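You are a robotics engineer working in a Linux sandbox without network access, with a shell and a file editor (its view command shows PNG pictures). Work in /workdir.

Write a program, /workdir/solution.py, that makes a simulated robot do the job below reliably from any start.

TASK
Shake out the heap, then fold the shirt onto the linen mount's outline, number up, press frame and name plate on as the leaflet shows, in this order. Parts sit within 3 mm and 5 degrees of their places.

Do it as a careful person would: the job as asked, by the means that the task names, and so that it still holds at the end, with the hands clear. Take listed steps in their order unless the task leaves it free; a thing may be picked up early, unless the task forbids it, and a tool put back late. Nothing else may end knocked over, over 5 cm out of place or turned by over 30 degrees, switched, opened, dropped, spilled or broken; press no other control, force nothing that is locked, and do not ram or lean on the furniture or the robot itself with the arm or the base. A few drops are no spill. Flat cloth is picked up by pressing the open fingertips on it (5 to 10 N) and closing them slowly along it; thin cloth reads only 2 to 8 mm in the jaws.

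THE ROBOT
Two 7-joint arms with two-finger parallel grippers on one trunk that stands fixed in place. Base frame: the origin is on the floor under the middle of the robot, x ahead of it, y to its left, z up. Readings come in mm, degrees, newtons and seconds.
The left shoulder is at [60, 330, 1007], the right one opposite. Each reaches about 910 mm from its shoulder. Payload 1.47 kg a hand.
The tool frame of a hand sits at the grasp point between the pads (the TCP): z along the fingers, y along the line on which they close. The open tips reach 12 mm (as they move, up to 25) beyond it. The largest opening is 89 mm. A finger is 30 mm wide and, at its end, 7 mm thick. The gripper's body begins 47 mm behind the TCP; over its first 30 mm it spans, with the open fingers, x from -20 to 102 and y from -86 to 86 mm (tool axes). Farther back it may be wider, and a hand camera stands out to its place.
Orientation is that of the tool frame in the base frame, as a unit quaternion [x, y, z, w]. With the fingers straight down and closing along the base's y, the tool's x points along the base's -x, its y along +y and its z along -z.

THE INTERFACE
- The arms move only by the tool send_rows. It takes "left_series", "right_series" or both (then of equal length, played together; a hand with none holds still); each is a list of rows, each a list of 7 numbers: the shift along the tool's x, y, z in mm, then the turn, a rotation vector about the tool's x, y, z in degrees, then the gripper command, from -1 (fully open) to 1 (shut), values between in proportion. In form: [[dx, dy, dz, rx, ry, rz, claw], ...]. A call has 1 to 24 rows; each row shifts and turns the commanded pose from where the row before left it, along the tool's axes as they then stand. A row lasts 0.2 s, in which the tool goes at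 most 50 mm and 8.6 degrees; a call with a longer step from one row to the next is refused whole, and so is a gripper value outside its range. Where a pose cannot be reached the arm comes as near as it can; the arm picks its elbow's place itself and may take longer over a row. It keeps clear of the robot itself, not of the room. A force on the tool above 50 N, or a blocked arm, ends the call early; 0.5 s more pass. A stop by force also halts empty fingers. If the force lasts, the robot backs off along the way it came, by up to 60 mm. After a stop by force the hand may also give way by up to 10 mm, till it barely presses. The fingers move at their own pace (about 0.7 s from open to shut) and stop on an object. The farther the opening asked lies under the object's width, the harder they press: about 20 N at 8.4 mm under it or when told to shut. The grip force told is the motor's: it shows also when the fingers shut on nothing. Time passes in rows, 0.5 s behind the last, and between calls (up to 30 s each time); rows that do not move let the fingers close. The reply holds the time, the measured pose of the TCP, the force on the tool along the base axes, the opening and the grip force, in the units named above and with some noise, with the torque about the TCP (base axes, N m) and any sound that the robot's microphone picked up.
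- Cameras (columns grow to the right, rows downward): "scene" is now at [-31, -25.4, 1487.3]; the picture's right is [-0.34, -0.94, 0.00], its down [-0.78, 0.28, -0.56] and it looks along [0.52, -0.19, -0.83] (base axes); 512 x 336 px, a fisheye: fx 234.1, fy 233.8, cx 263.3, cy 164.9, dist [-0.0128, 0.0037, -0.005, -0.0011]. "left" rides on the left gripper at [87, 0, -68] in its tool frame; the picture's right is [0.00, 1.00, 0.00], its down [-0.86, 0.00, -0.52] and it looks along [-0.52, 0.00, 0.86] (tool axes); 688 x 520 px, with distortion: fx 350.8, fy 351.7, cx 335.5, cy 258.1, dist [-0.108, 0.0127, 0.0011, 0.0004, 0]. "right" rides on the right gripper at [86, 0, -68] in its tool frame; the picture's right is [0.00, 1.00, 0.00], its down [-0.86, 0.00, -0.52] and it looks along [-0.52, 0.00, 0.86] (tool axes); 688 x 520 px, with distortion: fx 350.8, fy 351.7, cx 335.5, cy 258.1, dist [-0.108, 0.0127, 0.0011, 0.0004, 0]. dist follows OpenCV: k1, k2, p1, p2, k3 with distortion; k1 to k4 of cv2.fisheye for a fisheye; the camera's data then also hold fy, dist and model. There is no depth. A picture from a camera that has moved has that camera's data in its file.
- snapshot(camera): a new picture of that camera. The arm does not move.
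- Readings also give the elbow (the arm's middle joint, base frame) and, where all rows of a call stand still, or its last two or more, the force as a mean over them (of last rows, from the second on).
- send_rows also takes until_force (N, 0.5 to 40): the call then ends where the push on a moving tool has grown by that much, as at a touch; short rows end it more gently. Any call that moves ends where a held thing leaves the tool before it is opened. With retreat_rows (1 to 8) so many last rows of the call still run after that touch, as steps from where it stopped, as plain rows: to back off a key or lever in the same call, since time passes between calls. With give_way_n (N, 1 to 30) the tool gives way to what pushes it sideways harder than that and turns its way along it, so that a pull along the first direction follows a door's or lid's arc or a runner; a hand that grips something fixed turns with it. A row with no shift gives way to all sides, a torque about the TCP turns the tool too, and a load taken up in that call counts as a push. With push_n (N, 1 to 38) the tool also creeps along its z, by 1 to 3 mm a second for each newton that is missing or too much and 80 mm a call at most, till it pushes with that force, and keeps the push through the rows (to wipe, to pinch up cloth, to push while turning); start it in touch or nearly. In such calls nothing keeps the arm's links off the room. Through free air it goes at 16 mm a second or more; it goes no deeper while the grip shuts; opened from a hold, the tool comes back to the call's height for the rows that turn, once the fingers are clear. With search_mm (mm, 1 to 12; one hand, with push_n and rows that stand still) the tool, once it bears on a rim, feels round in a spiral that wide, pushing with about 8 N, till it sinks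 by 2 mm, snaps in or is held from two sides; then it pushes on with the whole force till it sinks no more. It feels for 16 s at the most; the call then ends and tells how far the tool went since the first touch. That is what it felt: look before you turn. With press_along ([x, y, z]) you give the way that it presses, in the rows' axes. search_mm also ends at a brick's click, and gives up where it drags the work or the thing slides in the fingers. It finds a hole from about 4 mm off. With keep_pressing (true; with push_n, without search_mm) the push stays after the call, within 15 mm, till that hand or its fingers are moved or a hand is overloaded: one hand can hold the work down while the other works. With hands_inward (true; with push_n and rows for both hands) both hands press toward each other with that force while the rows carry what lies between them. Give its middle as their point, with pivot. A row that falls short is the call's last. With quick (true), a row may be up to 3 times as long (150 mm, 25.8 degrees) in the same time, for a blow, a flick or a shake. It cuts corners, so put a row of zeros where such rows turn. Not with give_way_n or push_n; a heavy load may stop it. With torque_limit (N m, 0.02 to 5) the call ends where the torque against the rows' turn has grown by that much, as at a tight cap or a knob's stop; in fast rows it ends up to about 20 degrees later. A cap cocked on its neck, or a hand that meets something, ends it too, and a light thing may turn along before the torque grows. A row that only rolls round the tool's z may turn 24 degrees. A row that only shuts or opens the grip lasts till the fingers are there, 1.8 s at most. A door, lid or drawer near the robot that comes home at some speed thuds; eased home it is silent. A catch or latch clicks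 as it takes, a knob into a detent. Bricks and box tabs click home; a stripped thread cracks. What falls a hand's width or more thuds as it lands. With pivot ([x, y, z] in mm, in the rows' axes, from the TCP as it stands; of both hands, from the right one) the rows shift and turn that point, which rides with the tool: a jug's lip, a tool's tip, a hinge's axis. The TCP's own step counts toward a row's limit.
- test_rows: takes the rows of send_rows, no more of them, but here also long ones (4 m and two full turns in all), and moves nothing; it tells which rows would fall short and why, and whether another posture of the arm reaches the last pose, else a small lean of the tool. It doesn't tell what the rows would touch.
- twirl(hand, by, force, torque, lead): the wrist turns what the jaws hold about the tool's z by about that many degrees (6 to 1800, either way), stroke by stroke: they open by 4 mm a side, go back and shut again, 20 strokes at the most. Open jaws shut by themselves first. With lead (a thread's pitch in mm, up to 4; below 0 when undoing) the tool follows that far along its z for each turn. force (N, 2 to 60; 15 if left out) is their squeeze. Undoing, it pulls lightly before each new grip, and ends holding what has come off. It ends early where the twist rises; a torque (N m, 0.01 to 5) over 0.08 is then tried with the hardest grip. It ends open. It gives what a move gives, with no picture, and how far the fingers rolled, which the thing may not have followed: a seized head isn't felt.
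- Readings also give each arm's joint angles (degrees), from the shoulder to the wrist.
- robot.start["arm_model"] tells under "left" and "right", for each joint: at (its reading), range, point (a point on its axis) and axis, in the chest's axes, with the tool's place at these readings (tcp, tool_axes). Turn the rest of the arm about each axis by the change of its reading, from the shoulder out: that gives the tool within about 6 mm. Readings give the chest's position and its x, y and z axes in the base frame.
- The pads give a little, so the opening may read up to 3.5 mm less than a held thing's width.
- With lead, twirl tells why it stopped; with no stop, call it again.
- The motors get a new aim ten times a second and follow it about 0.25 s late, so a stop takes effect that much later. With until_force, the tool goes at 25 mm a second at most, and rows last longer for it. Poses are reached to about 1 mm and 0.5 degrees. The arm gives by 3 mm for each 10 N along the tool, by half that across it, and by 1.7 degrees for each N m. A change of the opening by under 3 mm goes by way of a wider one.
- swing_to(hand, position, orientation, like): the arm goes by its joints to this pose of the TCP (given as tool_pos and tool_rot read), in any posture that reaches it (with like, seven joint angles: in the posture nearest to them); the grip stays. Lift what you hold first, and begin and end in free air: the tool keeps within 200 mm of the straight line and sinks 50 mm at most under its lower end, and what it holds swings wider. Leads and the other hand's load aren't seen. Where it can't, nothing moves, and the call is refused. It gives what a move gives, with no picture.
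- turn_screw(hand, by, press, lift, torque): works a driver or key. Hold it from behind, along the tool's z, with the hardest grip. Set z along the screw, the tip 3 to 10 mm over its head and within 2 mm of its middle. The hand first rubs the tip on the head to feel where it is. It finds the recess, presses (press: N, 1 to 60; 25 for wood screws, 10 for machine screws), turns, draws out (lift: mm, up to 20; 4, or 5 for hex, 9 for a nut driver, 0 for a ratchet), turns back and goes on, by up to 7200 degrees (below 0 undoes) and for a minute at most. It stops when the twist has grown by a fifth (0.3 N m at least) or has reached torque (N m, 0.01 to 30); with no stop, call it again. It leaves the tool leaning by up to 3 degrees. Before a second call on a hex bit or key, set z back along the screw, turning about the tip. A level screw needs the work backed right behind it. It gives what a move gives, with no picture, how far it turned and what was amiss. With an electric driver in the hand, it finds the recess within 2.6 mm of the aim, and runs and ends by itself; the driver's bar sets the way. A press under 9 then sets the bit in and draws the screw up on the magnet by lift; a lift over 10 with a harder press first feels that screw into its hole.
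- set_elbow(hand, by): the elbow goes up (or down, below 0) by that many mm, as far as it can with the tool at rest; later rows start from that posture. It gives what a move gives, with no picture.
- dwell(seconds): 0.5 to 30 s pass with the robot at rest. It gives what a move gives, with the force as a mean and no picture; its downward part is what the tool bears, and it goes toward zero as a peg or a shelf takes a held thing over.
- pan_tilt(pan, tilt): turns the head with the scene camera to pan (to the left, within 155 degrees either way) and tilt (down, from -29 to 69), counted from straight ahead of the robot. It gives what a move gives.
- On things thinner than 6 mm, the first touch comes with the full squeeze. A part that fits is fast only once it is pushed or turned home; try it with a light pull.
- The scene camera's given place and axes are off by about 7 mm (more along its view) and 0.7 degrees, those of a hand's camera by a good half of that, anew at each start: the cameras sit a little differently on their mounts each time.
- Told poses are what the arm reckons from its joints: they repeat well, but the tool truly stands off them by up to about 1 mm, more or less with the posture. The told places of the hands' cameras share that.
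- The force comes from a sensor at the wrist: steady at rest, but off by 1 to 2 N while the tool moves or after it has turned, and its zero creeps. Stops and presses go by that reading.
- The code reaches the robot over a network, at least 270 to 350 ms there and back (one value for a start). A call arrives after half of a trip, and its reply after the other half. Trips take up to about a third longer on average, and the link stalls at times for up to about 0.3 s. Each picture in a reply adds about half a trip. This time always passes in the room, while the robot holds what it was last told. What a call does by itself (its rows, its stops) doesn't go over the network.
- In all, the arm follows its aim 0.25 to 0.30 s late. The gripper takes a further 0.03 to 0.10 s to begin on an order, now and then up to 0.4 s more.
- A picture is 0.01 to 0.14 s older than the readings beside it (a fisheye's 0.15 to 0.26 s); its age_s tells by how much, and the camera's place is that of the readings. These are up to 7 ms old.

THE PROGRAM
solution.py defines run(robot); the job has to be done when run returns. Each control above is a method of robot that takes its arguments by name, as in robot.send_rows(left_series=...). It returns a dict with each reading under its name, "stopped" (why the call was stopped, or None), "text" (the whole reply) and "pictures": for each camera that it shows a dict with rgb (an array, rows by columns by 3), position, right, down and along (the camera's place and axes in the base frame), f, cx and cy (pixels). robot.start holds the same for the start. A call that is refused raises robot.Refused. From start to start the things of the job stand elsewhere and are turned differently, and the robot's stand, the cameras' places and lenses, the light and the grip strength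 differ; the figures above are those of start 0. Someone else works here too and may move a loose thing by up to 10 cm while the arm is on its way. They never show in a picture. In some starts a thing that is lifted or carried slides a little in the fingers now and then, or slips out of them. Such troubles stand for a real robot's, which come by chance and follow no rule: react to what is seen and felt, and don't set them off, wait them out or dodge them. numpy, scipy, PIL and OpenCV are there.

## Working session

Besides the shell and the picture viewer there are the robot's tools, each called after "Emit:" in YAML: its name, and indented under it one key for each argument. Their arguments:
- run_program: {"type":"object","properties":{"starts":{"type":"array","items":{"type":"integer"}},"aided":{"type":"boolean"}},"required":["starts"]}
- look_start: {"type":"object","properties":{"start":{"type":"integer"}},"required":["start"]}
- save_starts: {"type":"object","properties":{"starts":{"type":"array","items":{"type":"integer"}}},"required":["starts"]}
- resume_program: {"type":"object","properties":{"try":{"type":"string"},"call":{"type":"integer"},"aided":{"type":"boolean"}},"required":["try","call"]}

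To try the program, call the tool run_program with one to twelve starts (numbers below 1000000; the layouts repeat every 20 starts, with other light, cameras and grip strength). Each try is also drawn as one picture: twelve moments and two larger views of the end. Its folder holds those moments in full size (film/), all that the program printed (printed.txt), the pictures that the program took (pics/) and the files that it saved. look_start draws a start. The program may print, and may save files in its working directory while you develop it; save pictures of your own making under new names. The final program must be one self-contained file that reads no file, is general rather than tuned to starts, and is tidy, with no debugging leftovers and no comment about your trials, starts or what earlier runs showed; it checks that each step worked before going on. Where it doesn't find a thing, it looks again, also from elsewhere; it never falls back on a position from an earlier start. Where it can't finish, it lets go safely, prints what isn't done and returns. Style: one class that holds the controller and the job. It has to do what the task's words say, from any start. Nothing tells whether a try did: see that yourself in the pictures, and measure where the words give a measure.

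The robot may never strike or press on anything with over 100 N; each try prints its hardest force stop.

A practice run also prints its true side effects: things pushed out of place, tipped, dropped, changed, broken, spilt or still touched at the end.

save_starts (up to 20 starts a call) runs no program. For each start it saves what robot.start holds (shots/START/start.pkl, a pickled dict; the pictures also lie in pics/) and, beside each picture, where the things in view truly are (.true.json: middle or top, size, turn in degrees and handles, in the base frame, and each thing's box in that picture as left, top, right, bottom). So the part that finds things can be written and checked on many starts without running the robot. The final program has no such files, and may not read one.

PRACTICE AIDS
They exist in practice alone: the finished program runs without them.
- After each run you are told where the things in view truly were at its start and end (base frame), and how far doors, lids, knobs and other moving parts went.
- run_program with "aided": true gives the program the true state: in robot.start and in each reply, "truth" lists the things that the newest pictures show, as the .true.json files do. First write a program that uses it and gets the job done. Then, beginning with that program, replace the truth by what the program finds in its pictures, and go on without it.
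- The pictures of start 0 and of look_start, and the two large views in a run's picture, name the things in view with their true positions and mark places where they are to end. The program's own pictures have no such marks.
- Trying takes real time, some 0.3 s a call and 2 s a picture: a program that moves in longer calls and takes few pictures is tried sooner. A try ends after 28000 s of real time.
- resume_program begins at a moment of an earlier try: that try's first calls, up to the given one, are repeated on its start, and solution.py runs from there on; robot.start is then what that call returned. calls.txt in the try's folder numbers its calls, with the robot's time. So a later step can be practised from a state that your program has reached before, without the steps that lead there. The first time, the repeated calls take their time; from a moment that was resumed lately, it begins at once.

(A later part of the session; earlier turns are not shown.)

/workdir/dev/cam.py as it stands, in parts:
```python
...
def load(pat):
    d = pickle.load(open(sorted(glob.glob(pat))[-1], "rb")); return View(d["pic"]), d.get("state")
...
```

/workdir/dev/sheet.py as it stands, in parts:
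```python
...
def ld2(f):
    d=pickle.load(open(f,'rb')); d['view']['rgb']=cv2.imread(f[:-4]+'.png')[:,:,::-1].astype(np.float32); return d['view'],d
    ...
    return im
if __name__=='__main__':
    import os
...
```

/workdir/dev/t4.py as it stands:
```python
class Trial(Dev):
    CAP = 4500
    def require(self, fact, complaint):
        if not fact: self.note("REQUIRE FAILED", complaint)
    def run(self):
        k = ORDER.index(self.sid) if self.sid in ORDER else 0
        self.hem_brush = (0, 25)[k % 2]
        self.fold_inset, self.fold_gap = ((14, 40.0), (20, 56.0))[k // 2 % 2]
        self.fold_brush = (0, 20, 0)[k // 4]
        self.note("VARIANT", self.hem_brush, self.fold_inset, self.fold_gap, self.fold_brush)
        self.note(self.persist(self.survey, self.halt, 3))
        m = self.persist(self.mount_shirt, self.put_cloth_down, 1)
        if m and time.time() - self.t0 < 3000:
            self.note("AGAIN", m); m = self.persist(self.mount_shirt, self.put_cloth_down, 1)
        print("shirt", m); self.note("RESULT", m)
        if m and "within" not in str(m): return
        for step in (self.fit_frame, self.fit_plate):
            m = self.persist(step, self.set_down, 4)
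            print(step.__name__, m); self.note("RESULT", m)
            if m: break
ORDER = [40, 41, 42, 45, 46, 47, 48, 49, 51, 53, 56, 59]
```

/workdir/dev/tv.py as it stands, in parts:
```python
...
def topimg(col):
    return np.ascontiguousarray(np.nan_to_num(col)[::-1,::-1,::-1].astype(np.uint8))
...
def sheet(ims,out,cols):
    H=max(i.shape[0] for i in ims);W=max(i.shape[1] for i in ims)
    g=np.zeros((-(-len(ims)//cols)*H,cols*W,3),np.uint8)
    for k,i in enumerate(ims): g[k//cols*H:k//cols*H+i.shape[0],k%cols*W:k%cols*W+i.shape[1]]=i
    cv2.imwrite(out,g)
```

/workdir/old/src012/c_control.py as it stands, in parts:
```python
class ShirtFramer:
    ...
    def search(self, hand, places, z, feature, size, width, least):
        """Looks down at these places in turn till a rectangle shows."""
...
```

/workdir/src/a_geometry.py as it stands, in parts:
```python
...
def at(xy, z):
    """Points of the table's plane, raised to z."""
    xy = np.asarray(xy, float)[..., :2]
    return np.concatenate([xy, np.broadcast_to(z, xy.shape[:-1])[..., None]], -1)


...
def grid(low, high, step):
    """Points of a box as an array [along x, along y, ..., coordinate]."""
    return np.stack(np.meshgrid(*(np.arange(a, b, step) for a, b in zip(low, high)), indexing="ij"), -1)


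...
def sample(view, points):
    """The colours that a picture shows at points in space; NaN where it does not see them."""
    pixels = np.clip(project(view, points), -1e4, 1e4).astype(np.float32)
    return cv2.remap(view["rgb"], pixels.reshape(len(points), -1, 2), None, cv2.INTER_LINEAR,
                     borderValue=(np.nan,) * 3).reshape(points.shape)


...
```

Emit:
run_program:
  starts: [40,41,42,45,46,47,48,49,51,53,56,59]
  aided: true

```text
start 40: the program ran to its end; ended at 697 s after 266 calls; force stops 0; side effects: none; picture: runs/014_start40/film.png
truly, at the start (base frame, mm): blue team shirt middle [398.0, -93.0, 770.0], its own corners (two of the hem, then the upper outer ends) [[329.0, -101.0, 742.0], [383.0, -95.0, 741.0], [435.0, -195.0, 741.0], [339.0, -18.0, 741.0]], the middle of its top edge [484.0, -120.0, 744.0], 20% lying open; glazed box frame middle [412.0, -461.0, 787.0], turned -92.0 degrees; name plate middle [238.0, -453.0, 757.0], turned -92.0 degrees; linen mount middle [380.0, 249.0, 759.0], turned -90.0 degrees; mounting pad middle [380.0, 249.0, 749.0], turned -90.0 degrees
truly, at the end (base frame, mm): blue team shirt middle [373.0, 252.0, 779.0], its own corners (two of the hem, then the upper outer ends) [[472.0, 311.0, 781.0], [463.0, 225.0, 792.0], [422.0, 270.0, 791.0], [430.0, 280.0, 795.0]], the middle of its top edge [471.0, 227.0, 786.0], 29% lying open; glazed box frame middle [380.0, 250.0, 796.0], turned -90.0 degrees; name plate middle [242.0, 250.0, 832.0], turned -90.0 degrees; box frame board middle [382.0, -460.0, 748.0], turned -92.0 degrees; linen mount middle [380.0, 250.0, 759.0], turned -90.0 degrees; mounting pad middle [380.0, 249.0, 749.0], turned -90.0 degrees
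shirt the shirt does not lie within the outline
g None
g None

start 41: the program ran to its end; ended at 542 s after 199 calls; force stops 0; side effects: none; picture: runs/014_start41/film.png
truly, at the start (base frame, mm): blue team shirt middle [398.0, -93.0, 770.0], its own corners (two of the hem, then the upper outer ends) [[329.0, -101.0, 742.0], [383.0, -95.0, 741.0], [435.0, -195.0, 741.0], [339.0, -18.0, 741.0]], the middle of its top edge [484.0, -120.0, 744.0], 20% lying open; glazed box frame middle [415.0, -471.0, 787.0], turned -90.0 degrees; name plate middle [240.0, -470.0, 757.0], turned -90.0 degrees; linen mount middle [380.0, 249.0, 759.0], turned -90.0 degrees; mounting pad middle [380.0, 249.0, 749.0], turned -90.0 degrees; shirt leaflet middle [886.0, -39.0, 873.0], turned -83.0 degrees
truly, at the end (base frame, mm): blue team shirt middle [356.0, 246.0, 781.0], its own corners (two of the hem, then the upper outer ends) [[480.0, 293.0, 777.0], [478.0, 207.0, 780.0], [385.0, 256.0, 781.0], [361.0, 190.0, 777.0]], the middle of its top edge [456.0, 248.0, 780.0], 25% lying open; glazed box frame middle [380.0, 249.0, 796.0], turned -90.0 degrees; name plate middle [243.0, 248.0, 832.0], turned -90.0 degrees; box frame board middle [383.0, -471.0, 748.0], turned -90.0 degrees; linen mount middle [380.0, 249.0, 759.0], turned -90.0 degrees; mounting pad middle [380.0, 249.0, 749.0], turned -90.0 degrees
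shirt None
g None
g None

start 42: the program ran to its end; ended at 548 s after 213 calls; force stops 0; side effects: none; picture: runs/014_start42/film.png
truly, at the start (base frame, mm): blue team shirt middle [381.0, -119.0, 770.0], its own corners (two of the hem, then the upper outer ends) [[451.0, -111.0, 742.0], [397.0, -117.0, 741.0], [345.0, -17.0, 741.0], [441.0, -194.0, 741.0]], the middle of its top edge [296.0, -92.0, 744.0], 20% lying open; glazed box frame middle [423.0, -459.0, 787.0], turned -92.0 degrees; name plate middle [249.0, -451.0, 757.0], turned -92.0 degrees; linen mount middle [380.0, 249.0, 759.0], turned -90.0 degrees; mounting pad middle [380.0, 249.0, 749.0], turned -90.0 degrees
truly, at the end (base frame, mm): blue team shirt middle [363.0, 254.0, 780.0], its own corners (two of the hem, then the upper outer ends) [[476.0, 292.0, 785.0], [456.0, 232.0, 789.0], [372.0, 177.0, 782.0], [381.0, 283.0, 775.0]], the middle of its top edge [453.0, 251.0, 783.0], 26% lying open; glazed box frame middle [380.0, 261.0, 796.0], turned -90.0 degrees; name plate middle [243.0, 261.0, 832.0], turned -90.0 degrees; linen mount middle [380.0, 261.0, 759.0], turned -90.0 degrees; box frame board middle [393.0, -457.0, 748.0], turned -93.0 degrees; mounting pad middle [381.0, 261.0, 749.0], turned -90.0 degrees
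shirt None
g None
g None

start 45: the program ran to its end; ended at 484 s after 167 calls; force stops 0; side effects: shirt tee is still touched; picture: runs/014_start45/film.png
truly, at the start (base frame, mm): blue team shirt middle [398.0, -193.0, 770.0], its own corners (two of the hem, then the upper outer ends) [[329.0, -201.0, 742.0], [383.0, -195.0, 741.0], [435.0, -295.0, 741.0], [339.0, -118.0, 741.0]], the middle of its top edge [484.0, -220.0, 744.0], 20% lying open; glazed box frame middle [414.0, -541.0, 787.0], turned -80.0 degrees; name plate middle [243.0, -570.0, 757.0], turned -80.0 degrees; linen mount middle [380.0, 149.0, 759.0], turned -90.0 degrees; mounting pad middle [380.0, 149.0, 749.0], turned -90.0 degrees
truly, at the end (base frame, mm): blue team shirt middle [244.0, -96.0, 949.0], its own corners (two of the hem, then the upper outer ends) [[259.0, 47.0, 1168.0], [258.0, -199.0, 1163.0], [239.0, -160.0, 811.0], [177.0, 70.0, 837.0]], the middle of its top edge [228.0, -113.0, 752.0], 13% lying open; glazed box frame middle [414.0, -541.0, 787.0], turned -80.0 degrees; name plate middle [243.0, -570.0, 757.0], turned -80.0 degrees

start 46: the program ran to its end; ended at 610 s after 219 calls; force stops 0; side effects: shirt tee is still touched; picture: runs/014_start46/film.png
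truly, at the start (base frame, mm): blue team shirt middle [381.0, -219.0, 770.0], its own corners (two of the hem, then the upper outer ends) [[451.0, -211.0, 742.0], [397.0, -217.0, 741.0], [345.0, -117.0, 741.0], [441.0, -294.0, 741.0]], the middle of its top edge [296.0, -192.0, 744.0], 20% lying open; glazed box frame middle [406.0, -532.0, 787.0], turned -92.0 degrees; name plate middle [232.0, -525.0, 757.0], turned -92.0 degrees; linen mount middle [380.0, 149.0, 759.0], turned -90.0 degrees; mounting pad middle [380.0, 149.0, 749.0], turned -90.0 degrees; shirt leaflet middle [893.0, -196.0, 873.0], turned -92.0 degrees
truly, at the end (base frame, mm): blue team shirt middle [398.0, -95.0, 752.0], its own corners (two of the hem, then the upper outer ends) [[297.0, -46.0, 751.0], [295.0, -125.0, 765.0], [429.0, -71.0, 748.0], [372.0, -48.0, 750.0]], the middle of its top edge [294.0, -95.0, 742.0], 25% lying open; glazed box frame middle [406.0, -532.0, 787.0], turned -92.0 degrees; linen mount middle [380.0, 149.0, 759.0], turned -90.0 degrees; mounting pad middle [380.0, 149.0, 749.0], turned -90.0 degrees; box frame board middle [375.0, -530.0, 748.0], turned -92.0 degrees; shirt leaflet middle [893.0, -196.0, 873.0], turned -92.0 degrees

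start 47: the program ran to its end; ended at 618 s after 217 calls; force stops 0; side effects: shirt tee is still touched; picture: runs/014_start47/film.png
truly, at the start (base frame, mm): blue team shirt middle [398.0, -193.0, 770.0], its own corners (two of the hem, then the upper outer ends) [[329.0, -201.0, 742.0], [383.0, -195.0, 741.0], [435.0, -295.0, 741.0], [339.0, -118.0, 741.0]], the middle of its top edge [484.0, -220.0, 744.0], 20% lying open; glazed box frame middle [416.0, -560.0, 787.0], turned -92.0 degrees; name plate middle [242.0, -554.0, 757.0], turned -92.0 degrees; linen mount middle [380.0, 149.0, 759.0], turned -90.0 degrees; mounting pad middle [380.0, 149.0, 749.0], turned -90.0 degrees
truly, at the end (base frame, mm): blue team shirt middle [389.0, -109.0, 752.0], its own corners (two of the hem, then the upper outer ends) [[262.0, -83.0, 754.0], [280.0, -146.0, 742.0], [378.0, -163.0, 751.0], [373.0, -136.0, 767.0]], the middle of its top edge [299.0, -110.0, 742.0], 25% lying open; glazed box frame middle [416.0, -560.0, 787.0], turned -92.0 degrees; linen mount middle [380.0, 149.0, 759.0], turned -90.0 degrees; mounting pad middle [380.0, 149.0, 749.0], turned -90.0 degrees; box frame board middle [385.0, -559.0, 748.0], turned -92.0 degrees; shirt leaflet middle [884.0, -107.0, 873.0], turned -97.0 degrees

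start 48: the program ran to its end; ended at 582 s after 205 calls; force stops 0; side effects: shirt tee is still touched; picture: runs/014_start48/film.png
truly, at the start (base frame, mm): blue team shirt middle [381.0, -119.0, 770.0], its own corners (two of the hem, then the upper outer ends) [[451.0, -111.0, 742.0], [397.0, -117.0, 741.0], [345.0, -17.0, 741.0], [441.0, -194.0, 741.0]], the middle of its top edge [296.0, -92.0, 744.0], 20% lying open; glazed box frame middle [411.0, -479.0, 787.0], turned -93.0 degrees; name plate middle [237.0, -471.0, 757.0], turned -93.0 degrees; linen mount middle [380.0, 249.0, 759.0], turned -90.0 degrees; mounting pad middle [380.0, 249.0, 749.0], turned -90.0 degrees
truly, at the end (base frame, mm): blue team shirt middle [604.0, -129.0, 749.0], its own corners (two of the hem, then the upper outer ends) [[642.0, -342.0, 744.0], [507.0, -162.0, 771.0], [647.0, 117.0, 750.0], [492.0, -255.0, 742.0]], the middle of its top edge [532.0, -7.0, 742.0], 43% lying open; glazed box frame middle [411.0, -479.0, 787.0], turned -93.0 degrees; name plate middle [237.0, -471.0, 757.0], turned -93.0 degrees; box frame board middle [380.0, -478.0, 748.0], turned -93.0 degrees; linen mount middle [380.0, 249.0, 759.0], turned -90.0 degrees; mounting pad middle [380.0, 249.0, 749.0], turned -90.0 degrees; shirt leaflet middle [901.0, -96.0, 873.0], turned -90.0 degrees

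start 49: the program ran to its end; ended at 658 s after 273 calls; force stops 0; side effects: shirt frame is still touched; picture: runs/014_start49/film.png
truly, at the start (base frame, mm): blue team shirt middle [381.0, -119.0, 770.0], its own corners (two of the hem, then the upper outer ends) [[451.0, -111.0, 742.0], [397.0, -117.0, 741.0], [345.0, -17.0, 741.0], [441.0, -194.0, 741.0]], the middle of its top edge [296.0, -92.0, 744.0], 20% lying open; glazed box frame middle [420.0, -423.0, 787.0], turned -82.0 degrees; name plate middle [248.0, -446.0, 757.0], turned -82.0 degrees; linen mount middle [380.0, 249.0, 759.0], turned -90.0 degrees; mounting pad middle [380.0, 249.0, 749.0], turned -90.0 degrees
truly, at the end (base frame, mm): blue team shirt middle [374.0, 237.0, 778.0], its own corners (two of the hem, then the upper outer ends) [[491.0, 299.0, 796.0], [500.0, 211.0, 792.0], [407.0, 213.0, 792.0], [429.0, 245.0, 774.0]], the middle of its top edge [454.0, 242.0, 781.0], 31% lying open; glazed box frame middle [384.0, 249.0, 802.0], turned -90.0 degrees; linen mount middle [384.0, 246.0, 759.0], turned -90.0 degrees; mounting pad middle [384.0, 245.0, 749.0], turned -90.0 degrees
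shirt the shirt does not lie within the outline

start 51: the program ran to its end; ended at 664 s after 262 calls; force stops 0; side effects: none; picture: runs/014_start51/film.png
truly, at the start (base frame, mm): blue team shirt middle [381.0, -119.0, 770.0], its own corners (two of the hem, then the upper outer ends) [[451.0, -111.0, 742.0], [397.0, -117.0, 741.0], [345.0, -17.0, 741.0], [441.0, -194.0, 741.0]], the middle of its top edge [296.0, -92.0, 744.0], 20% lying open; glazed box frame middle [406.0, -440.0, 787.0], turned -97.0 degrees; name plate middle [234.0, -419.0, 757.0], turned -97.0 degrees; linen mount middle [380.0, 249.0, 759.0], turned -90.0 degrees; mounting pad middle [380.0, 249.0, 749.0], turned -90.0 degrees
truly, at the end (base frame, mm): blue team shirt middle [373.0, 247.0, 778.0], its own corners (two of the hem, then the upper outer ends) [[489.0, 321.0, 787.0], [492.0, 198.0, 776.0], [418.0, 205.0, 779.0], [425.0, 247.0, 771.0]], the middle of its top edge [462.0, 238.0, 773.0], 31% lying open; glazed box frame middle [310.0, 373.0, 797.0], turned -90.0 degrees; name plate middle [234.0, -419.0, 757.0], turned -97.0 degrees; box frame board middle [375.0, -436.0, 748.0], turned -97.0 degrees; linen mount middle [380.0, 249.0, 759.0], turned -90.0 degrees; mounting pad middle [380.0, 249.0, 749.0], turned -90.0 degrees
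shirt the shirt does not lie within the outline
g the frame is not found

start 53: the program ran to its end; ended at 587 s after 246 calls; force stops 0; side effects: shirt frame is still touched; picture: runs/014_start53/film.png
truly, at the start (base frame, mm): blue team shirt middle [399.0, -193.0, 770.0], its own corners (two of the hem, then the upper outer ends) [[329.0, -201.0, 742.0], [383.0, -195.0, 741.0], [435.0, -295.0, 741.0], [339.0, -118.0, 741.0]], the middle of its top edge [484.0, -219.0, 744.0], 20% lying open; glazed box frame middle [414.0, -506.0, 787.0], turned -85.0 degrees; name plate middle [240.0, -520.0, 757.0], turned -85.0 degrees; linen mount middle [380.0, 149.0, 759.0], turned -90.0 degrees; mounting pad middle [380.0, 149.0, 749.0], turned -90.0 degrees; box frame board middle [383.0, -508.0, 748.0], turned -85.0 degrees
truly, at the end (base frame, mm): blue team shirt middle [369.0, 150.0, 780.0], its own corners (two of the hem, then the upper outer ends) [[483.0, 215.0, 780.0], [473.0, 83.0, 769.0], [378.0, 141.0, 778.0], [417.0, 136.0, 780.0]], the middle of its top edge [473.0, 140.0, 773.0], 28% lying open; glazed box frame middle [303.0, -93.0, 786.0], turned -90.0 degrees; name plate middle [240.0, -520.0, 757.0], turned -85.0 degrees; box frame board middle [383.0, -508.0, 748.0], turned -85.0 degrees; linen mount middle [380.0, 150.0, 759.0], turned -90.0 degrees; mounting pad middle [380.0, 149.0, 749.0], turned -90.0 degrees
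shirt None
g the frame is not found

start 56: the program ran to its end; ended at 587 s after 225 calls; force stops 0; side effects: none; picture: runs/014_start56/film.png
truly, at the start (base frame, mm): blue team shirt middle [381.0, -18.0, 770.0], its own corners (two of the hem, then the upper outer ends) [[451.0, -11.0, 742.0], [397.0, -17.0, 741.0], [345.0, 83.0, 741.0], [441.0, -94.0, 741.0]], the middle of its top edge [296.0, 8.0, 744.0], 20% lying open; glazed box frame middle [421.0, -324.0, 787.0], turned -97.0 degrees; name plate middle [248.0, -303.0, 757.0], turned -97.0 degrees; box frame board middle [390.0, -321.0, 748.0], turned -97.0 degrees; linen mount middle [380.0, 349.0, 759.0], turned -90.0 degrees; mounting pad middle [380.0, 349.0, 749.0], turned -90.0 degrees
truly, at the end (base frame, mm): blue team shirt middle [365.0, 349.0, 780.0], its own corners (two of the hem, then the upper outer ends) [[495.0, 395.0, 794.0], [494.0, 301.0, 790.0], [378.0, 288.0, 777.0], [396.0, 339.0, 773.0]], the middle of its top edge [446.0, 338.0, 774.0], 28% lying open; glazed box frame middle [380.0, 349.0, 796.0], turned -90.0 degrees; name plate middle [242.0, 348.0, 832.0], turned -89.0 degrees; linen mount middle [380.0, 349.0, 759.0], turned -90.0 degrees; box frame board middle [389.0, -320.0, 748.0], turned -97.0 degrees; mounting pad middle [380.0, 349.0, 749.0], turned -90.0 degrees
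shirt None
g None
g None

start 59: the program ran to its end; ended at 730 s after 288 calls; force stops 0; side effects: none; picture: runs/014_start59/film.png
truly, at the start (base frame, mm): blue team shirt middle [381.0, -219.0, 770.0], its own corners (two of the hem, then the upper outer ends) [[451.0, -211.0, 742.0], [397.0, -217.0, 741.0], [345.0, -117.0, 741.0], [441.0, -294.0, 741.0]], the middle of its top edge [296.0, -192.0, 744.0], 20% lying open; glazed box frame middle [407.0, -532.0, 787.0], turned -96.0 degrees; name plate middle [233.0, -513.0, 757.0], turned -96.0 degrees; linen mount middle [380.0, 149.0, 759.0], turned -90.0 degrees; mounting pad middle [380.0, 149.0, 749.0], turned -90.0 degrees
truly, at the end (base frame, mm): blue team shirt middle [370.0, 148.0, 781.0], its own corners (two of the hem, then the upper outer ends) [[491.0, 183.0, 776.0], [496.0, 130.0, 777.0], [387.0, 148.0, 793.0], [403.0, 153.0, 779.0]], the middle of its top edge [463.0, 139.0, 788.0], 26% lying open; glazed box frame middle [380.0, 149.0, 796.0], turned -90.0 degrees; name plate middle [259.0, -501.0, 757.0], turned -98.0 degrees; box frame board middle [376.0, -529.0, 748.0], turned -96.0 degrees; linen mount middle [380.0, 149.0, 759.0], turned -90.0 degrees; mounting pad middle [380.0, 149.0, 749.0], turned -90.0 degrees
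shirt None
g None
g the fingers missed the name plate
```

```bash
cd /workdir; for s in 40 41 42 45 46 47 48 49 51 53 56 59; do echo "=== $s $(grep VARIANT runs/014_start$s/log.txt)"; awk '/real=/{match($0,/real=[0-9]+/); r=substr($0,RSTART+5,RLENGTH-5)} /^ *> (untangle|stretch_and_lay|hang_by_hem|swap_hands|turn_sleeves_back|lay_face_down|fold_side|fold_hem|lay_on_mount|fit_frame|fit_plate|put_cloth_down|set_down)/{split($2,a,"("); printf "%s@%s ", a[1], r} /^ *! /{if($0!=last && $3!=l3) printf "[!%s %s %s %s %s %s] ", $2,$3,$4,$5,$6,$7; l3=$3} /REQUIRE|^off|CAP|AGAIN/{printf "{%s} ", $0} END{print "END@" r}' runs/014_start$s/log.txt; done
```

```text
=== 40 VARIANT 0 14 40.0 0
untangle@94 stretch_and_lay@833 stretch_and_lay@1107 hang_by_hem@1455 turn_sleeves_back@1572 lay_face_down@1572 hang_by_hem@1690 turn_sleeves_back@1840 lay_face_down@1840 fold_side@1967 fold_side@2331 fold_hem@2664 lay_on_mount@2982 {off [1.7 7.9 1. ] size [221. 224.] out 29.7} lay_on_mount@3487 {off [ 5.7 -7.  -1.6] size [217. 214.] out 24.0} lay_on_mount@3749 {REQUIRE FAILED the fold came apart} {off [-3.3 -1.   1.6] size [215. 226.] out 24.0} [!mount_shirt: the shirt does not lie] put_cloth_down@3962 fit_frame@3974 fit_plate@4164 set_down@4350 fit_plate@4383 END@4468
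=== 41 VARIANT 25 14 40.0 0
untangle@92 stretch_and_lay@1626 hang_by_hem@1852 turn_sleeves_back@2073 lay_face_down@2073 fold_side@2262 fold_side@2593 fold_hem@3016 lay_on_mount@3237 {off [-9.1 -1.7 -1. ] size [221. 190.] out 9.5} fit_frame@3639 fit_plate@3768 END@3868
=== 42 VARIANT 0 20 56.0 0
untangle@95 stretch_and_lay@574 hang_by_hem@874 swap_hands@1085 hang_by_hem@1212 lay_face_down@1414 fold_side@1499 fold_side@1705 fold_hem@1963 lay_on_mount@2308 {off [-20.8  -1.8  -1.5] size [214. 180.] out 18.0} lay_on_mount@2793 {off [18.5 12.9  3.1] size [221. 194.] out 20.0} lay_on_mount@3235 {off [-4.8 -2.3  1. ] size [227. 192.] out 8.3} fit_frame@3567 [!locate: the mount is not found] fit_plate@3702 END@3792
=== 45 VARIANT 25 20 56.0 0
untangle@100 stretch_and_lay@1721 stretch_and_lay@2096 stretch_and_lay@2565 untangle@2840 stretch_and_lay@3140 untangle@3300 stretch_and_lay@3543 stretch_and_lay@3783 hang_by_hem@3946 turn_sleeves_back@4112 lay_face_down@4112 hang_by_hem@4281 turn_sleeves_back@4490 lay_face_down@4490 {TIME CAP} END@4530
=== 46 VARIANT 0 14 40.0 20
untangle@102 stretch_and_lay@1401 stretch_and_lay@1673 hang_by_hem@1836 swap_hands@2059 [!swap_hands: the hem is not seen] put_cloth_down@2175 untangle@2189 stretch_and_lay@2503 stretch_and_lay@2834 hang_by_hem@3040 swap_hands@3193 hang_by_hem@3258 lay_face_down@3437 fold_side@3513 fold_side@3971 fold_hem@4194 lay_on_mount@4464 {TIME CAP} END@4541
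=== 47 VARIANT 25 14 40.0 20
untangle@101 stretch_and_lay@801 hang_by_hem@1129 turn_sleeves_back@1320 lay_face_down@1320 untangle@1472 stretch_and_lay@1673 stretch_and_lay@1949 hang_by_hem@2205 swap_hands@2423 [!swap_hands: the hem is not seen] put_cloth_down@2531 untangle@2551 stretch_and_lay@2859 stretch_and_lay@3237 hang_by_hem@3445 swap_hands@3571 hang_by_hem@3627 lay_face_down@3750 fold_side@3814 fold_side@3982 fold_hem@4284 lay_on_mount@4485 {TIME CAP} END@4529
=== 48 VARIANT 0 20 56.0 20
untangle@99 stretch_and_lay@827 stretch_and_lay@1237 hang_by_hem@1412 swap_hands@1564 hang_by_hem@1637 lay_face_down@1806 untangle@1898 stretch_and_lay@2307 stretch_and_lay@2663 hang_by_hem@2902 swap_hands@3083 [!swap_hands: the hem is not seen] put_cloth_down@3161 untangle@3180 stretch_and_lay@3427 untangle@3598 stretch_and_lay@3765 untangle@3894 stretch_and_lay@4270 stretch_and_lay@4519 {TIME CAP} END@4519
=== 49 VARIANT 25 20 56.0 20
untangle@95 stretch_and_lay@786 stretch_and_lay@1038 hang_by_hem@1304 swap_hands@1444 hang_by_hem@1524 lay_face_down@1655 hang_by_hem@1733 turn_sleeves_back@1855 lay_face_down@1855 fold_side@2025 fold_side@2453 fold_hem@2754 lay_on_mount@2982 {off [-22.8  -1.    1. ] size [227. 218.] out 26.3} lay_on_mount@3329 {REQUIRE FAILED the fold came apart} {off [ 6.3  7.1 -2.2] size [225. 238.] out 36.1} lay_on_mount@3661 {REQUIRE FAILED the fold came apart} {off [  4.6 -11.7   6.2] size [234. 234.] out 38.7} [!mount_shirt: the shirt does not lie] put_cloth_down@3845 fit_frame@3856 set_down@4175 fit_frame@4211 {TIME CAP} END@4507
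=== 51 VARIANT 0 14 40.0 0
untangle@100 stretch_and_lay@554 stretch_and_lay@945 hang_by_hem@1207 swap_hands@1420 hang_by_hem@1498 lay_face_down@1618 fold_side@1708 fold_side@2038 fold_hem@2416 lay_on_mount@2683 {off [-6.9  6.8  2.8] size [222. 210.] out 21.8} lay_on_mount@3080 {REQUIRE FAILED the fold came apart} {off [13.5 -0.4 -2.7] size [230. 228.] out 24.3} lay_on_mount@3329 {REQUIRE FAILED the fold came apart} {off [-0.8 -3.3  1. ] size [226. 238.] out 32.2} [!mount_shirt: the shirt does not lie] put_cloth_down@3555 fit_frame@3566 set_down@3719 fit_frame@3764 set_down@3806 fit_frame@3818 set_down@3857 fit_frame@3869 set_down@3908 END@3921
=== 53 VARIANT 25 14 40.0 0
untangle@100 stretch_and_lay@1106 hang_by_hem@1369 swap_hands@1565 hang_by_hem@1634 lay_face_down@1747 fold_side@1843 fold_side@2215 fold_hem@2542 lay_on_mount@2869 {off [-3.8 -0.5 -0.1] size [221. 202.] out 11.7} fit_frame@3177 [!seat_frame: the frame does not click] set_down@3367 fit_frame@3390 set_down@3439 fit_frame@3473 set_down@3520 fit_frame@3550 set_down@3594 END@3627
=== 56 VARIANT 0 20 56.0 0
untangle@99 stretch_and_lay@542 stretch_and_lay@827 hang_by_hem@1155 swap_hands@1372 hang_by_hem@1446 lay_face_down@1554 fold_side@1639 fold_side@1934 fold_hem@2260 lay_on_mount@2623 {off [-19.5   1.9   0.9] size [220. 184.] out 19.3} lay_on_mount@3046 {off [12.   0.8  0.1] size [231. 198.] out 17.2} lay_on_mount@3371 {off [1.6 3.8 0.9] size [234. 196.] out 11.9} fit_frame@3601 [!locate: the mount is not found] fit_plate@3728 END@3802
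=== 59 VARIANT 25 20 56.0 0
untangle@103 stretch_and_lay@849 stretch_and_lay@1163 hang_by_hem@1375 swap_hands@1526 hang_by_hem@1605 lay_face_down@1783 fold_side@1875 fold_side@2205 fold_hem@2564 lay_on_mount@2874 {off [-21.3 -13.4  -2.6] size [217. 183.] out 19.8} lay_on_mount@3217 {off [12.3 18.4  3.7] size [220. 188.] out 22.6} lay_on_mount@3557 {off [5.  2.2 1.5] size [227. 188.] out 8.3} fit_frame@3803 [!grip_rails: the fingers missed the frame's] set_down@3883 fit_frame@3893 fit_plate@3984 [!fit_plate: stopped in row 7 (right] set_down@4024 fit_plate@4035 set_down@4069 fit_plate@4082 [!pick_plate: the fingers missed the name] set_down@4116 fit_plate@4128 set_down@4158 END@4169
```

```bash
cd /workdir
ls runs/014_start41/*.png | xargs -n1 basename | tr '\n' ' '; cat dev/tv.py; cat > dev/pick.py <<'E'
"""pick.py run starts regex : last picture of each group of consecutive pictures whose tag matches"""
import sys,glob,re,os
run,starts,rx=sys.argv[1],sys.argv[2].split(','),sys.argv[3]
for s in starts:
    L=open(f'/workdir/runs/{run}_start{s}/log.txt').read().split('\n'); last=None; out=[]
    for l in L:
        m=re.match(r' +pic (\S+)',l)
        if m: last=m.group(1)
        if re.match(r' *[<!] (see_shirt|see_hanging)',l) or (m and 'see_' not in last and re.search('hang_s|dangle_[lr]',last)):
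            if last and re.search(rx,last) and last not in out: out.append(last)
    sl=slice(*[int(v) if v else None for v in sys.argv[4].split(':')]) if len(sys.argv)>4 else slice(None)
    print(' '.join(f'/workdir/runs/{run}_start{s}/{n}.pkl' for n in out[sl]))
E
python3 dev/pick.py 014 41 .
```

```text
film.png p007_calibrate_l.png p009_calibrate_l.png p011_calibrate_l.png p013_calibrate_l.png p016_calibrate_r.png p018_calibrate_r.png p020_calibrate_r.png p022_calibrate_r.png p026_shake_out_r.png p031_dangle_s.png p033_dangle_r.png p037_dangle_s.png p039_dangle_l.png p043_dangle_s.png p045_dangle_r.png p049_dangle_s.png p051_dangle_l.png p055_dangle_s.png p057_dangle_r.png p069_shake_out_r.png p074_hang_by_hem_s.png p082_shake_out_r.png p094_tuck_in_r.png p106_tuck_in_r.png p117_see_packet_r.png p120_check_mount_l.png p126_hang_s.png p133_see_packet_l.png p136_find_frame_r.png p151_find_frame_l.png p153_check_mount_l.png p174_find_frame_l.png p177_find_plate_r.png p182_see_plate_r.png p191_see_plate_r.png p196_see_plate_r.png import sys, pickle, glob, json, time
exec(open('/workdir/src/a_geometry.py').read())
def mkview(pic, offset=np.zeros(6)):
    u,_,v=np.linalg.svd(np.array([pic["right"],pic["down"],pic["along"]],float))
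    return corrected(dict(pic, rgb=np.asarray(pic["rgb"],np.float32), told_place=np.array(pic["position"],float), told_axes=u@v), offset)
def ld(f):
    d=pickle.load(open(f,'rb')); return mkview(d['pic']), d.get('state')
def tr(st,name):
    for t in st.get('truth') or []:
        if t['name']==name: return t
exec(open('/workdir/src/b_cloth.py').read())
def shirt(st):
    t=tr(st,'blue team shirt'); return None if t is None else np.array(t['own_corners']+[t['neck']])
def topimg(col):
    return np.ascontiguousarray(np.nan_to_num(col)[::-1,::-1,::-1].astype(np.uint8))
def pix(P,xy,cell=2.0):
    return (int(round((P[-1,-1,1]-xy[1])/cell)),int(round((P[-1,-1,0]-xy[0])/cell)))
def sheet(ims,out,cols):
    H=max(i.shape[0] for i in ims);W=max(i.shape[1] for i in ims)
    g=np.zeros((-(-len(ims)//cols)*H,cols*W,3),np.uint8)
    for k,i in enumerate(ims): g[k//cols*H:k//cols*H+i.shape[0],k%cols*W:k%cols*W+i.shape[1]]=i
    cv2.imwrite(out,g)
/workdir/runs/014_start41/p026_shake_out_r.pkl /workdir/runs/014_start41/p031_dangle_s.pkl /workdir/runs/014_start41/p033_dangle_r.pkl /workdir/runs/014_start41/p037_dangle_s.pkl /workdir/runs/014_start41/p039_dangle_l.pkl /workdir/runs/014_start41/p043_dangle_s.pkl /workdir/runs/014_start41/p045_dangle_r.pkl /workdir/runs/014_start41/p049_dangle_s.pkl /workdir/runs/014_start41/p051_dangle_l.pkl /workdir/runs/014_start41/p055_dangle_s.pkl /workdir/runs/014_start41/p057_dangle_r.pkl /workdir/runs/014_start41/p069_shake_out_r.pkl /workdir/runs/014_start41/p074_hang_by_hem_s.pkl /workdir/runs/014_start41/p082_shake_out_r.pkl /workdir/runs/014_start41/p094_tuck_in_r.pkl /workdir/runs/014_start41/p106_tuck_in_r.pkl /workdir/runs/014_start41/p117_see_packet_r.pkl /workdir/runs/014_start41/p126_hang_s.pkl /workdir/runs/014_start41/p133_see_packet_l.pkl
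```

View /workdir/runs/014_start41/film.png

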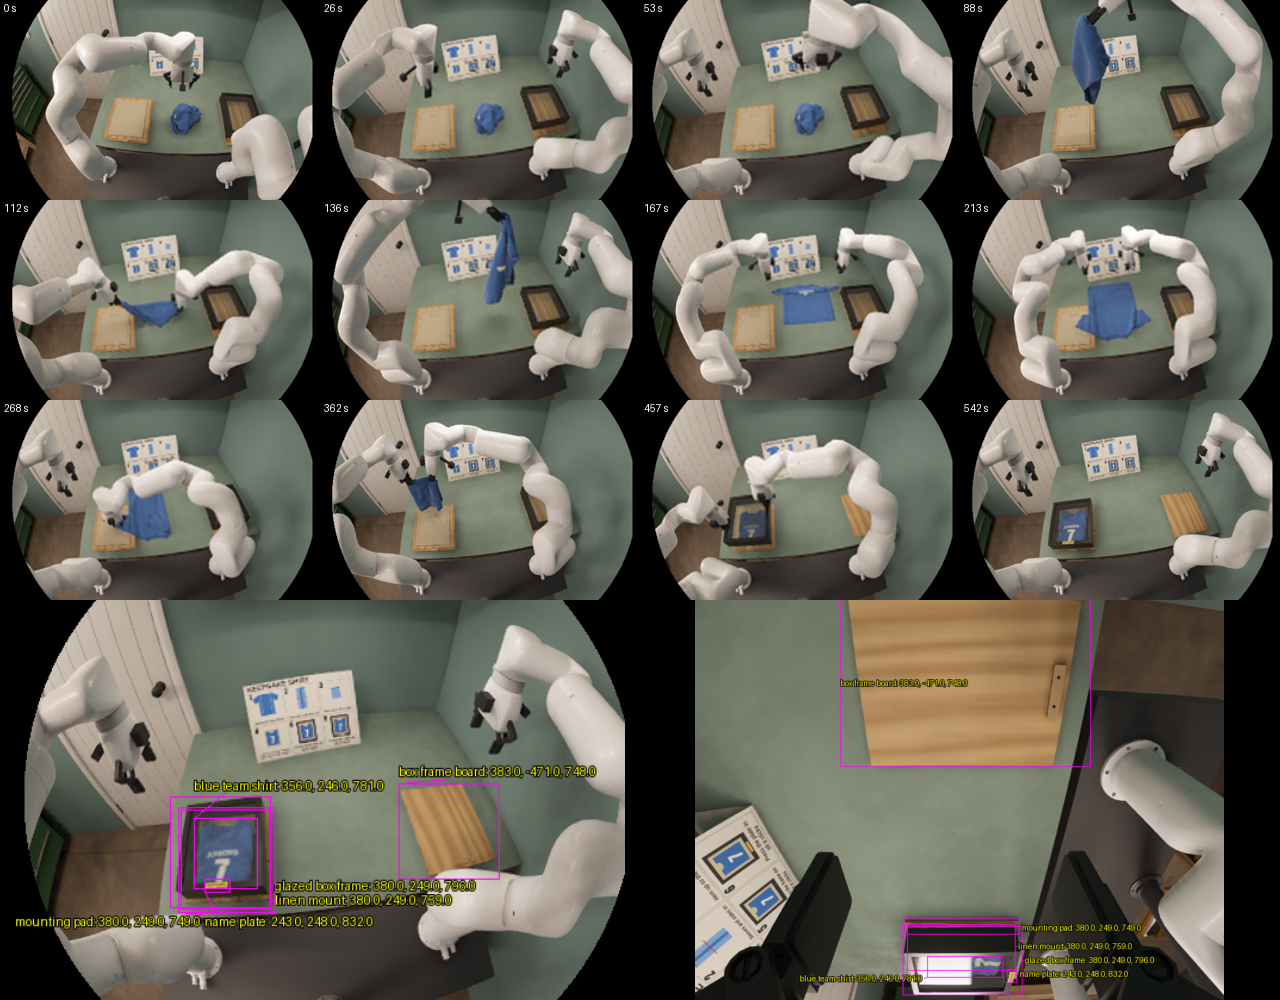

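```bash
cd /workdir; cat > dev/stages.py <<'E'
"""stages.py run starts out : flat, after each side, packet, on mount"""
import sys,re,pickle,numpy as np,cv2
run,starts,out=sys.argv[1],sys.argv[2].split(','),sys.argv[3]; cell=float(sys.argv[4]) if len(sys.argv)>4 else 1.7
sys.argv=['x']; exec(open('/workdir/dev/sheet.py').read().split("if __name__")[0])
def top(f,c,half,z):
    v,d=ld2(f); P=grid(np.subtract(c,half),np.add(c,half),cell); im=topimg(sample(v,at(P,z)))
    p=f.split('/'); cv2.putText(im,p[-2].split('start')[-1]+' '+p[-1][1:-6],(2,12),0,0.38,(255,255,255),1,cv2.LINE_AA); return im
rows=[]
for s in starts:
    L=open(f'/workdir/runs/{run}_start{s}/log.txt').read().split('\n'); last=None; seq=[]
    for l in L:
        m=re.match(r' +pic (\S+)',l)
        if m: last=f'/workdir/runs/{run}_start{s}/{m.group(1)}.pkl'
        if re.match(r' *< shake_out',l): seq=[(last,(260,260),743)]
        if re.match(r' *< tuck_in',l): seq.append((last,(260,190 if len(seq)==1 else 130),747))
        if re.match(r' *< see_packet',l): seq.append((last,(260,130),752 if len(seq)==3 else 779))
    ims=[]
    for k,(f,half,z) in enumerate(seq[:7]):
        d=pickle.load(open(f,'rb')); y=d['mount'][1]
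        ims.append(top(f,(470 if k<3 else 400,y if k>3 else y-241+(60 if k==1 else 0)),half,z))
    rows.append(np.hstack(ims))
W=max(r.shape[1] for r in rows)
cv2.imwrite(out,np.vstack([np.pad(r,((0,0),(0,W-r.shape[1]),(0,0))) for r in rows]))
E
python3 dev/stages.py 014 40,41,42,49 /tmp/a.png 1.6; python3 dev/stages.py 014 51,53,56,59 /tmp/b.png 1.6
```

```text
(no output)
```

View /tmp/a.png

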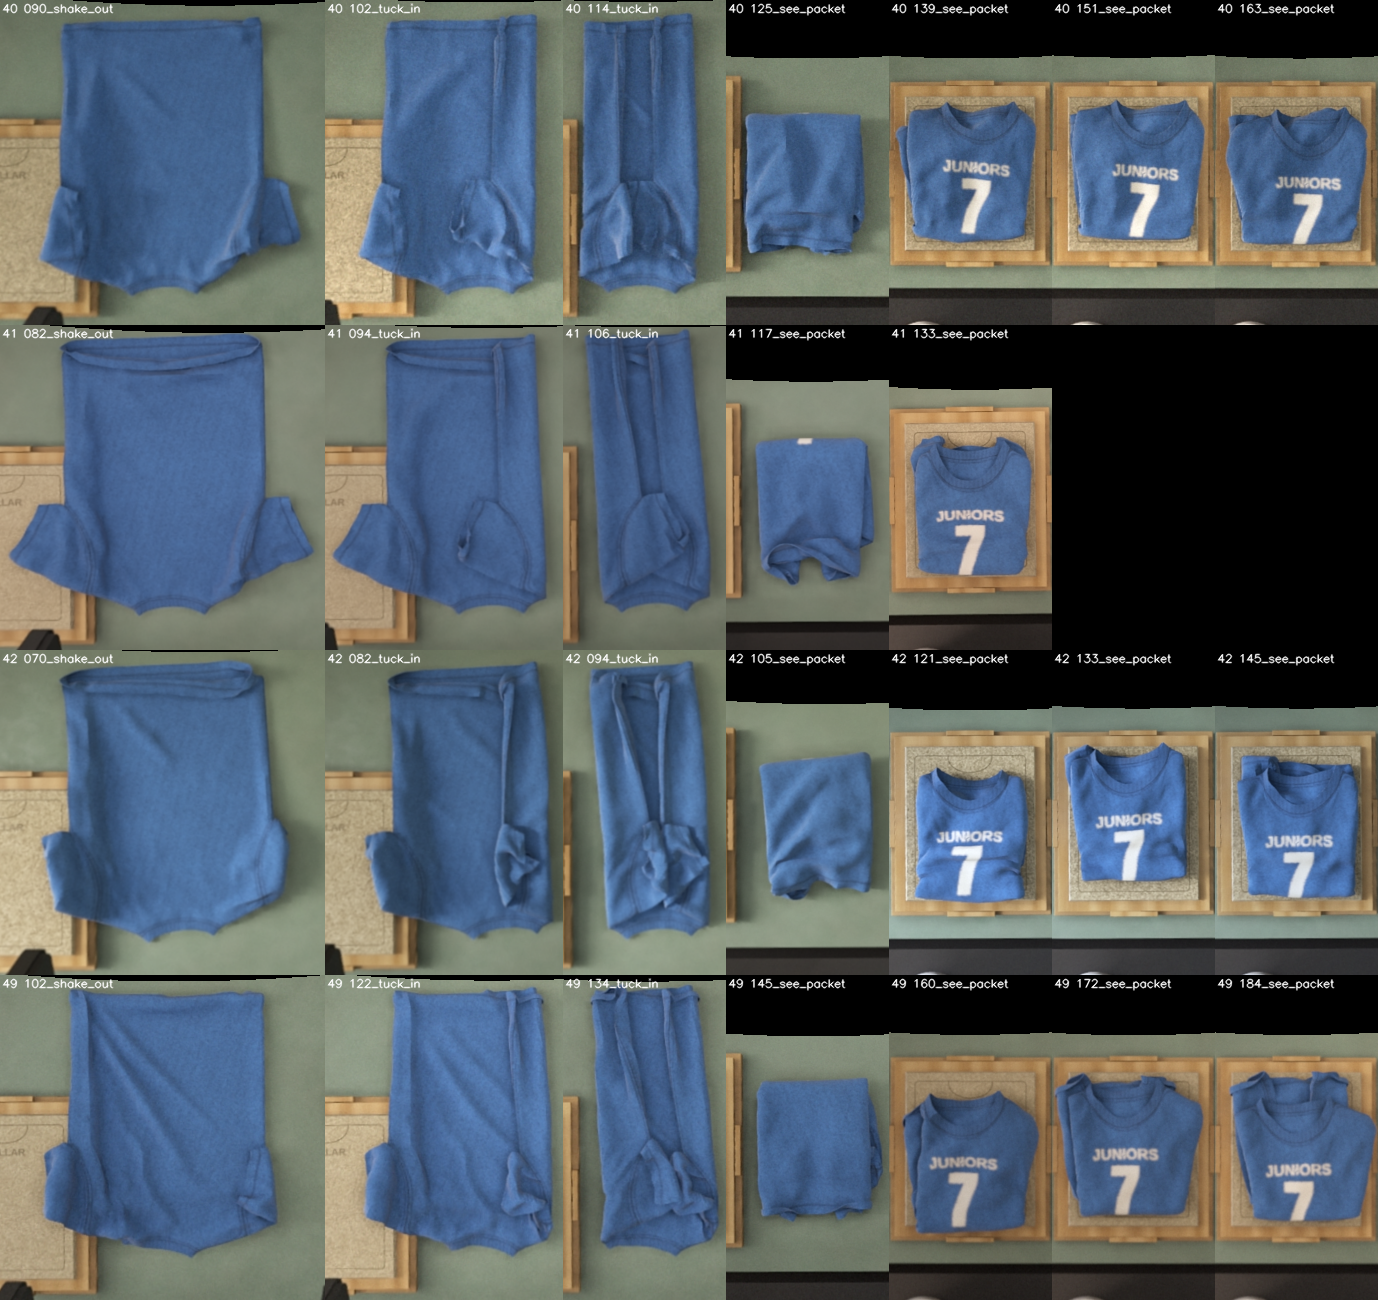

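View /tmp/b.png

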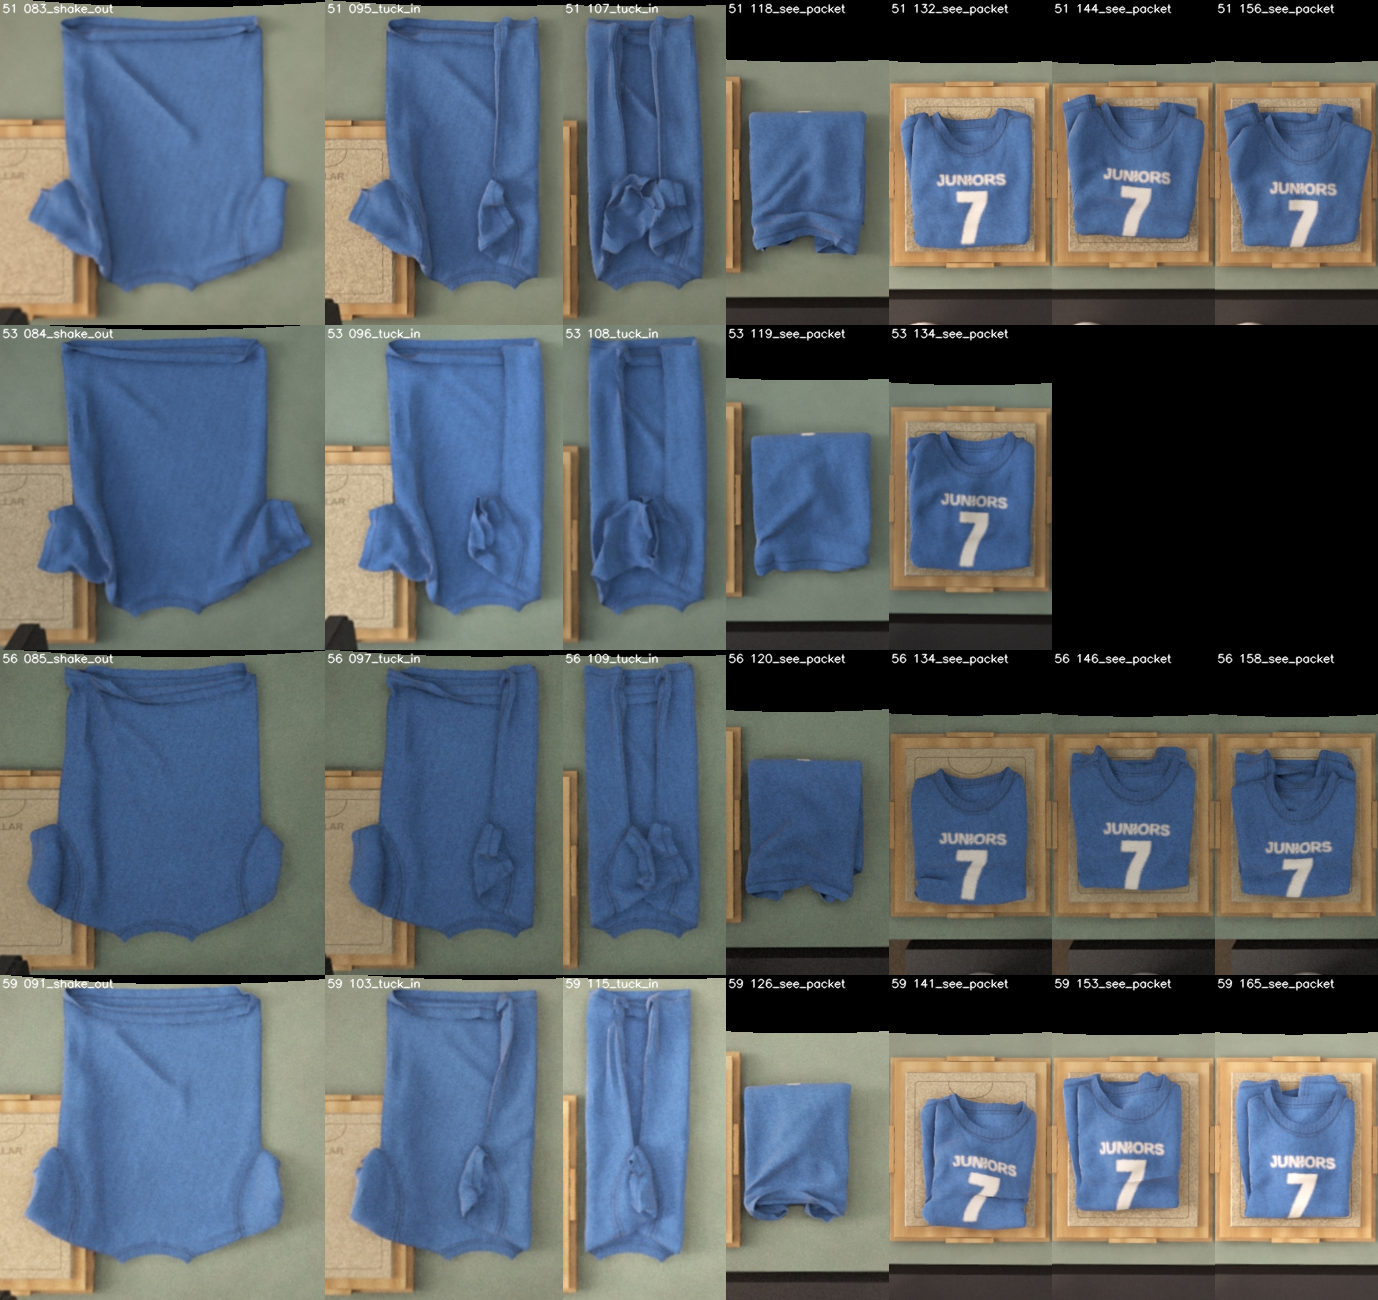

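```bash
cd /workdir; python3 dev/sheet.py /tmp/a.png 9 3.6 $(python3 dev/pick.py 014 45,46,47,48 'shake_out|swap'); python3 dev/sheet.py /tmp/b.png 9 3.6 $(python3 dev/pick.py 014 40,41,42,49,51,53,56,59 'shake_out|swap'); for s in 40 41 42 45 46 47 48 49 51 53 56 59; do echo "$s: $(grep -E '^ *(< dangle|> stretch_and_lay|> untangle)' runs/014_start$s/log.txt | sed 's/.*< dangle = //; s/.*untangle.*/| U/; s/.*stretch.*/S/' | tr '\n' ' ')"; grep -B12 '< shake_out' runs/014_start$s/log.txt | grep -o "lies_open.*" | tail -1;  grep -B3 '< see_packet' runs/014_start$s/log.txt | grep -o "top_z.*" | tr '\n' ' '; echo; done
```

```text
40: | U 344.0 509.0 S S 
lies_open': 0.9}
top_z': 780.0, 'lies_open': 0.27} top_z': 810.0, 'lies_open': 0.28} top_z': 808.0, 'lies_open': 0.28} top_z': 806.0, 'lies_open': 0.29} 
41: | U 359.0 410.0 404.0 398.0 446.0 S 
lies_open': 0.95}
top_z': 790.0, 'lies_open': 0.26} top_z': 803.0, 'lies_open': 0.25} 
42: | U 461.0 S 
lies_open': 0.9}
top_z': 779.0, 'lies_open': 0.24} top_z': 807.0, 'lies_open': 0.23} top_z': 807.0, 'lies_open': 0.25} top_z': 802.0, 'lies_open': 0.26} 
45: | U 368.0 413.0 386.0 338.0 380.0 S S S | U 455.0 S | U 470.0 S S 

46: | U 404.0 401.0 401.0 473.0 S S | U 464.0 S S 
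lies_open': 0.87}
top_z': 783.0, 'lies_open': 0.26} 
47: | U 365.0 434.0 S | U 506.0 S S | U 512.0 S S 
lies_open': 0.89}
top_z': 791.0, 'lies_open': 0.26} 
48: | U 410.0 431.0 S S | U 434.0 S S | U 488.0 S | U 449.0 S | U 437.0 S S 

49: | U 416.0 470.0 S S 
lies_open': 0.83}
top_z': 777.0, 'lies_open': 0.27} top_z': 809.0, 'lies_open': 0.27} top_z': 800.0, 'lies_open': 0.29} top_z': 799.0, 'lies_open': 0.31} 
51: | U 434.0 S S 
lies_open': 0.89}
top_z': 784.0, 'lies_open': 0.27} top_z': 803.0, 'lies_open': 0.27} top_z': 806.0, 'lies_open': 0.29} top_z': 806.0, 'lies_open': 0.31} 
53: | U 416.0 416.0 485.0 S 
lies_open': 0.9}
top_z': 776.0, 'lies_open': 0.27} top_z': 805.0, 'lies_open': 0.28} 
56: | U 473.0 S S 
lies_open': 0.89}
top_z': 782.0, 'lies_open': 0.26} top_z': 806.0, 'lies_open': 0.24} top_z': 802.0, 'lies_open': 0.27} top_z': 802.0, 'lies_open': 0.28} 
59: | U 389.0 497.0 S S 
lies_open': 0.92}
top_z': 787.0, 'lies_open': 0.24} top_z': 812.0, 'lies_open': 0.23} top_z': 808.0, 'lies_open': 0.25} top_z': 807.0, 'lies_open': 0.26} 
```

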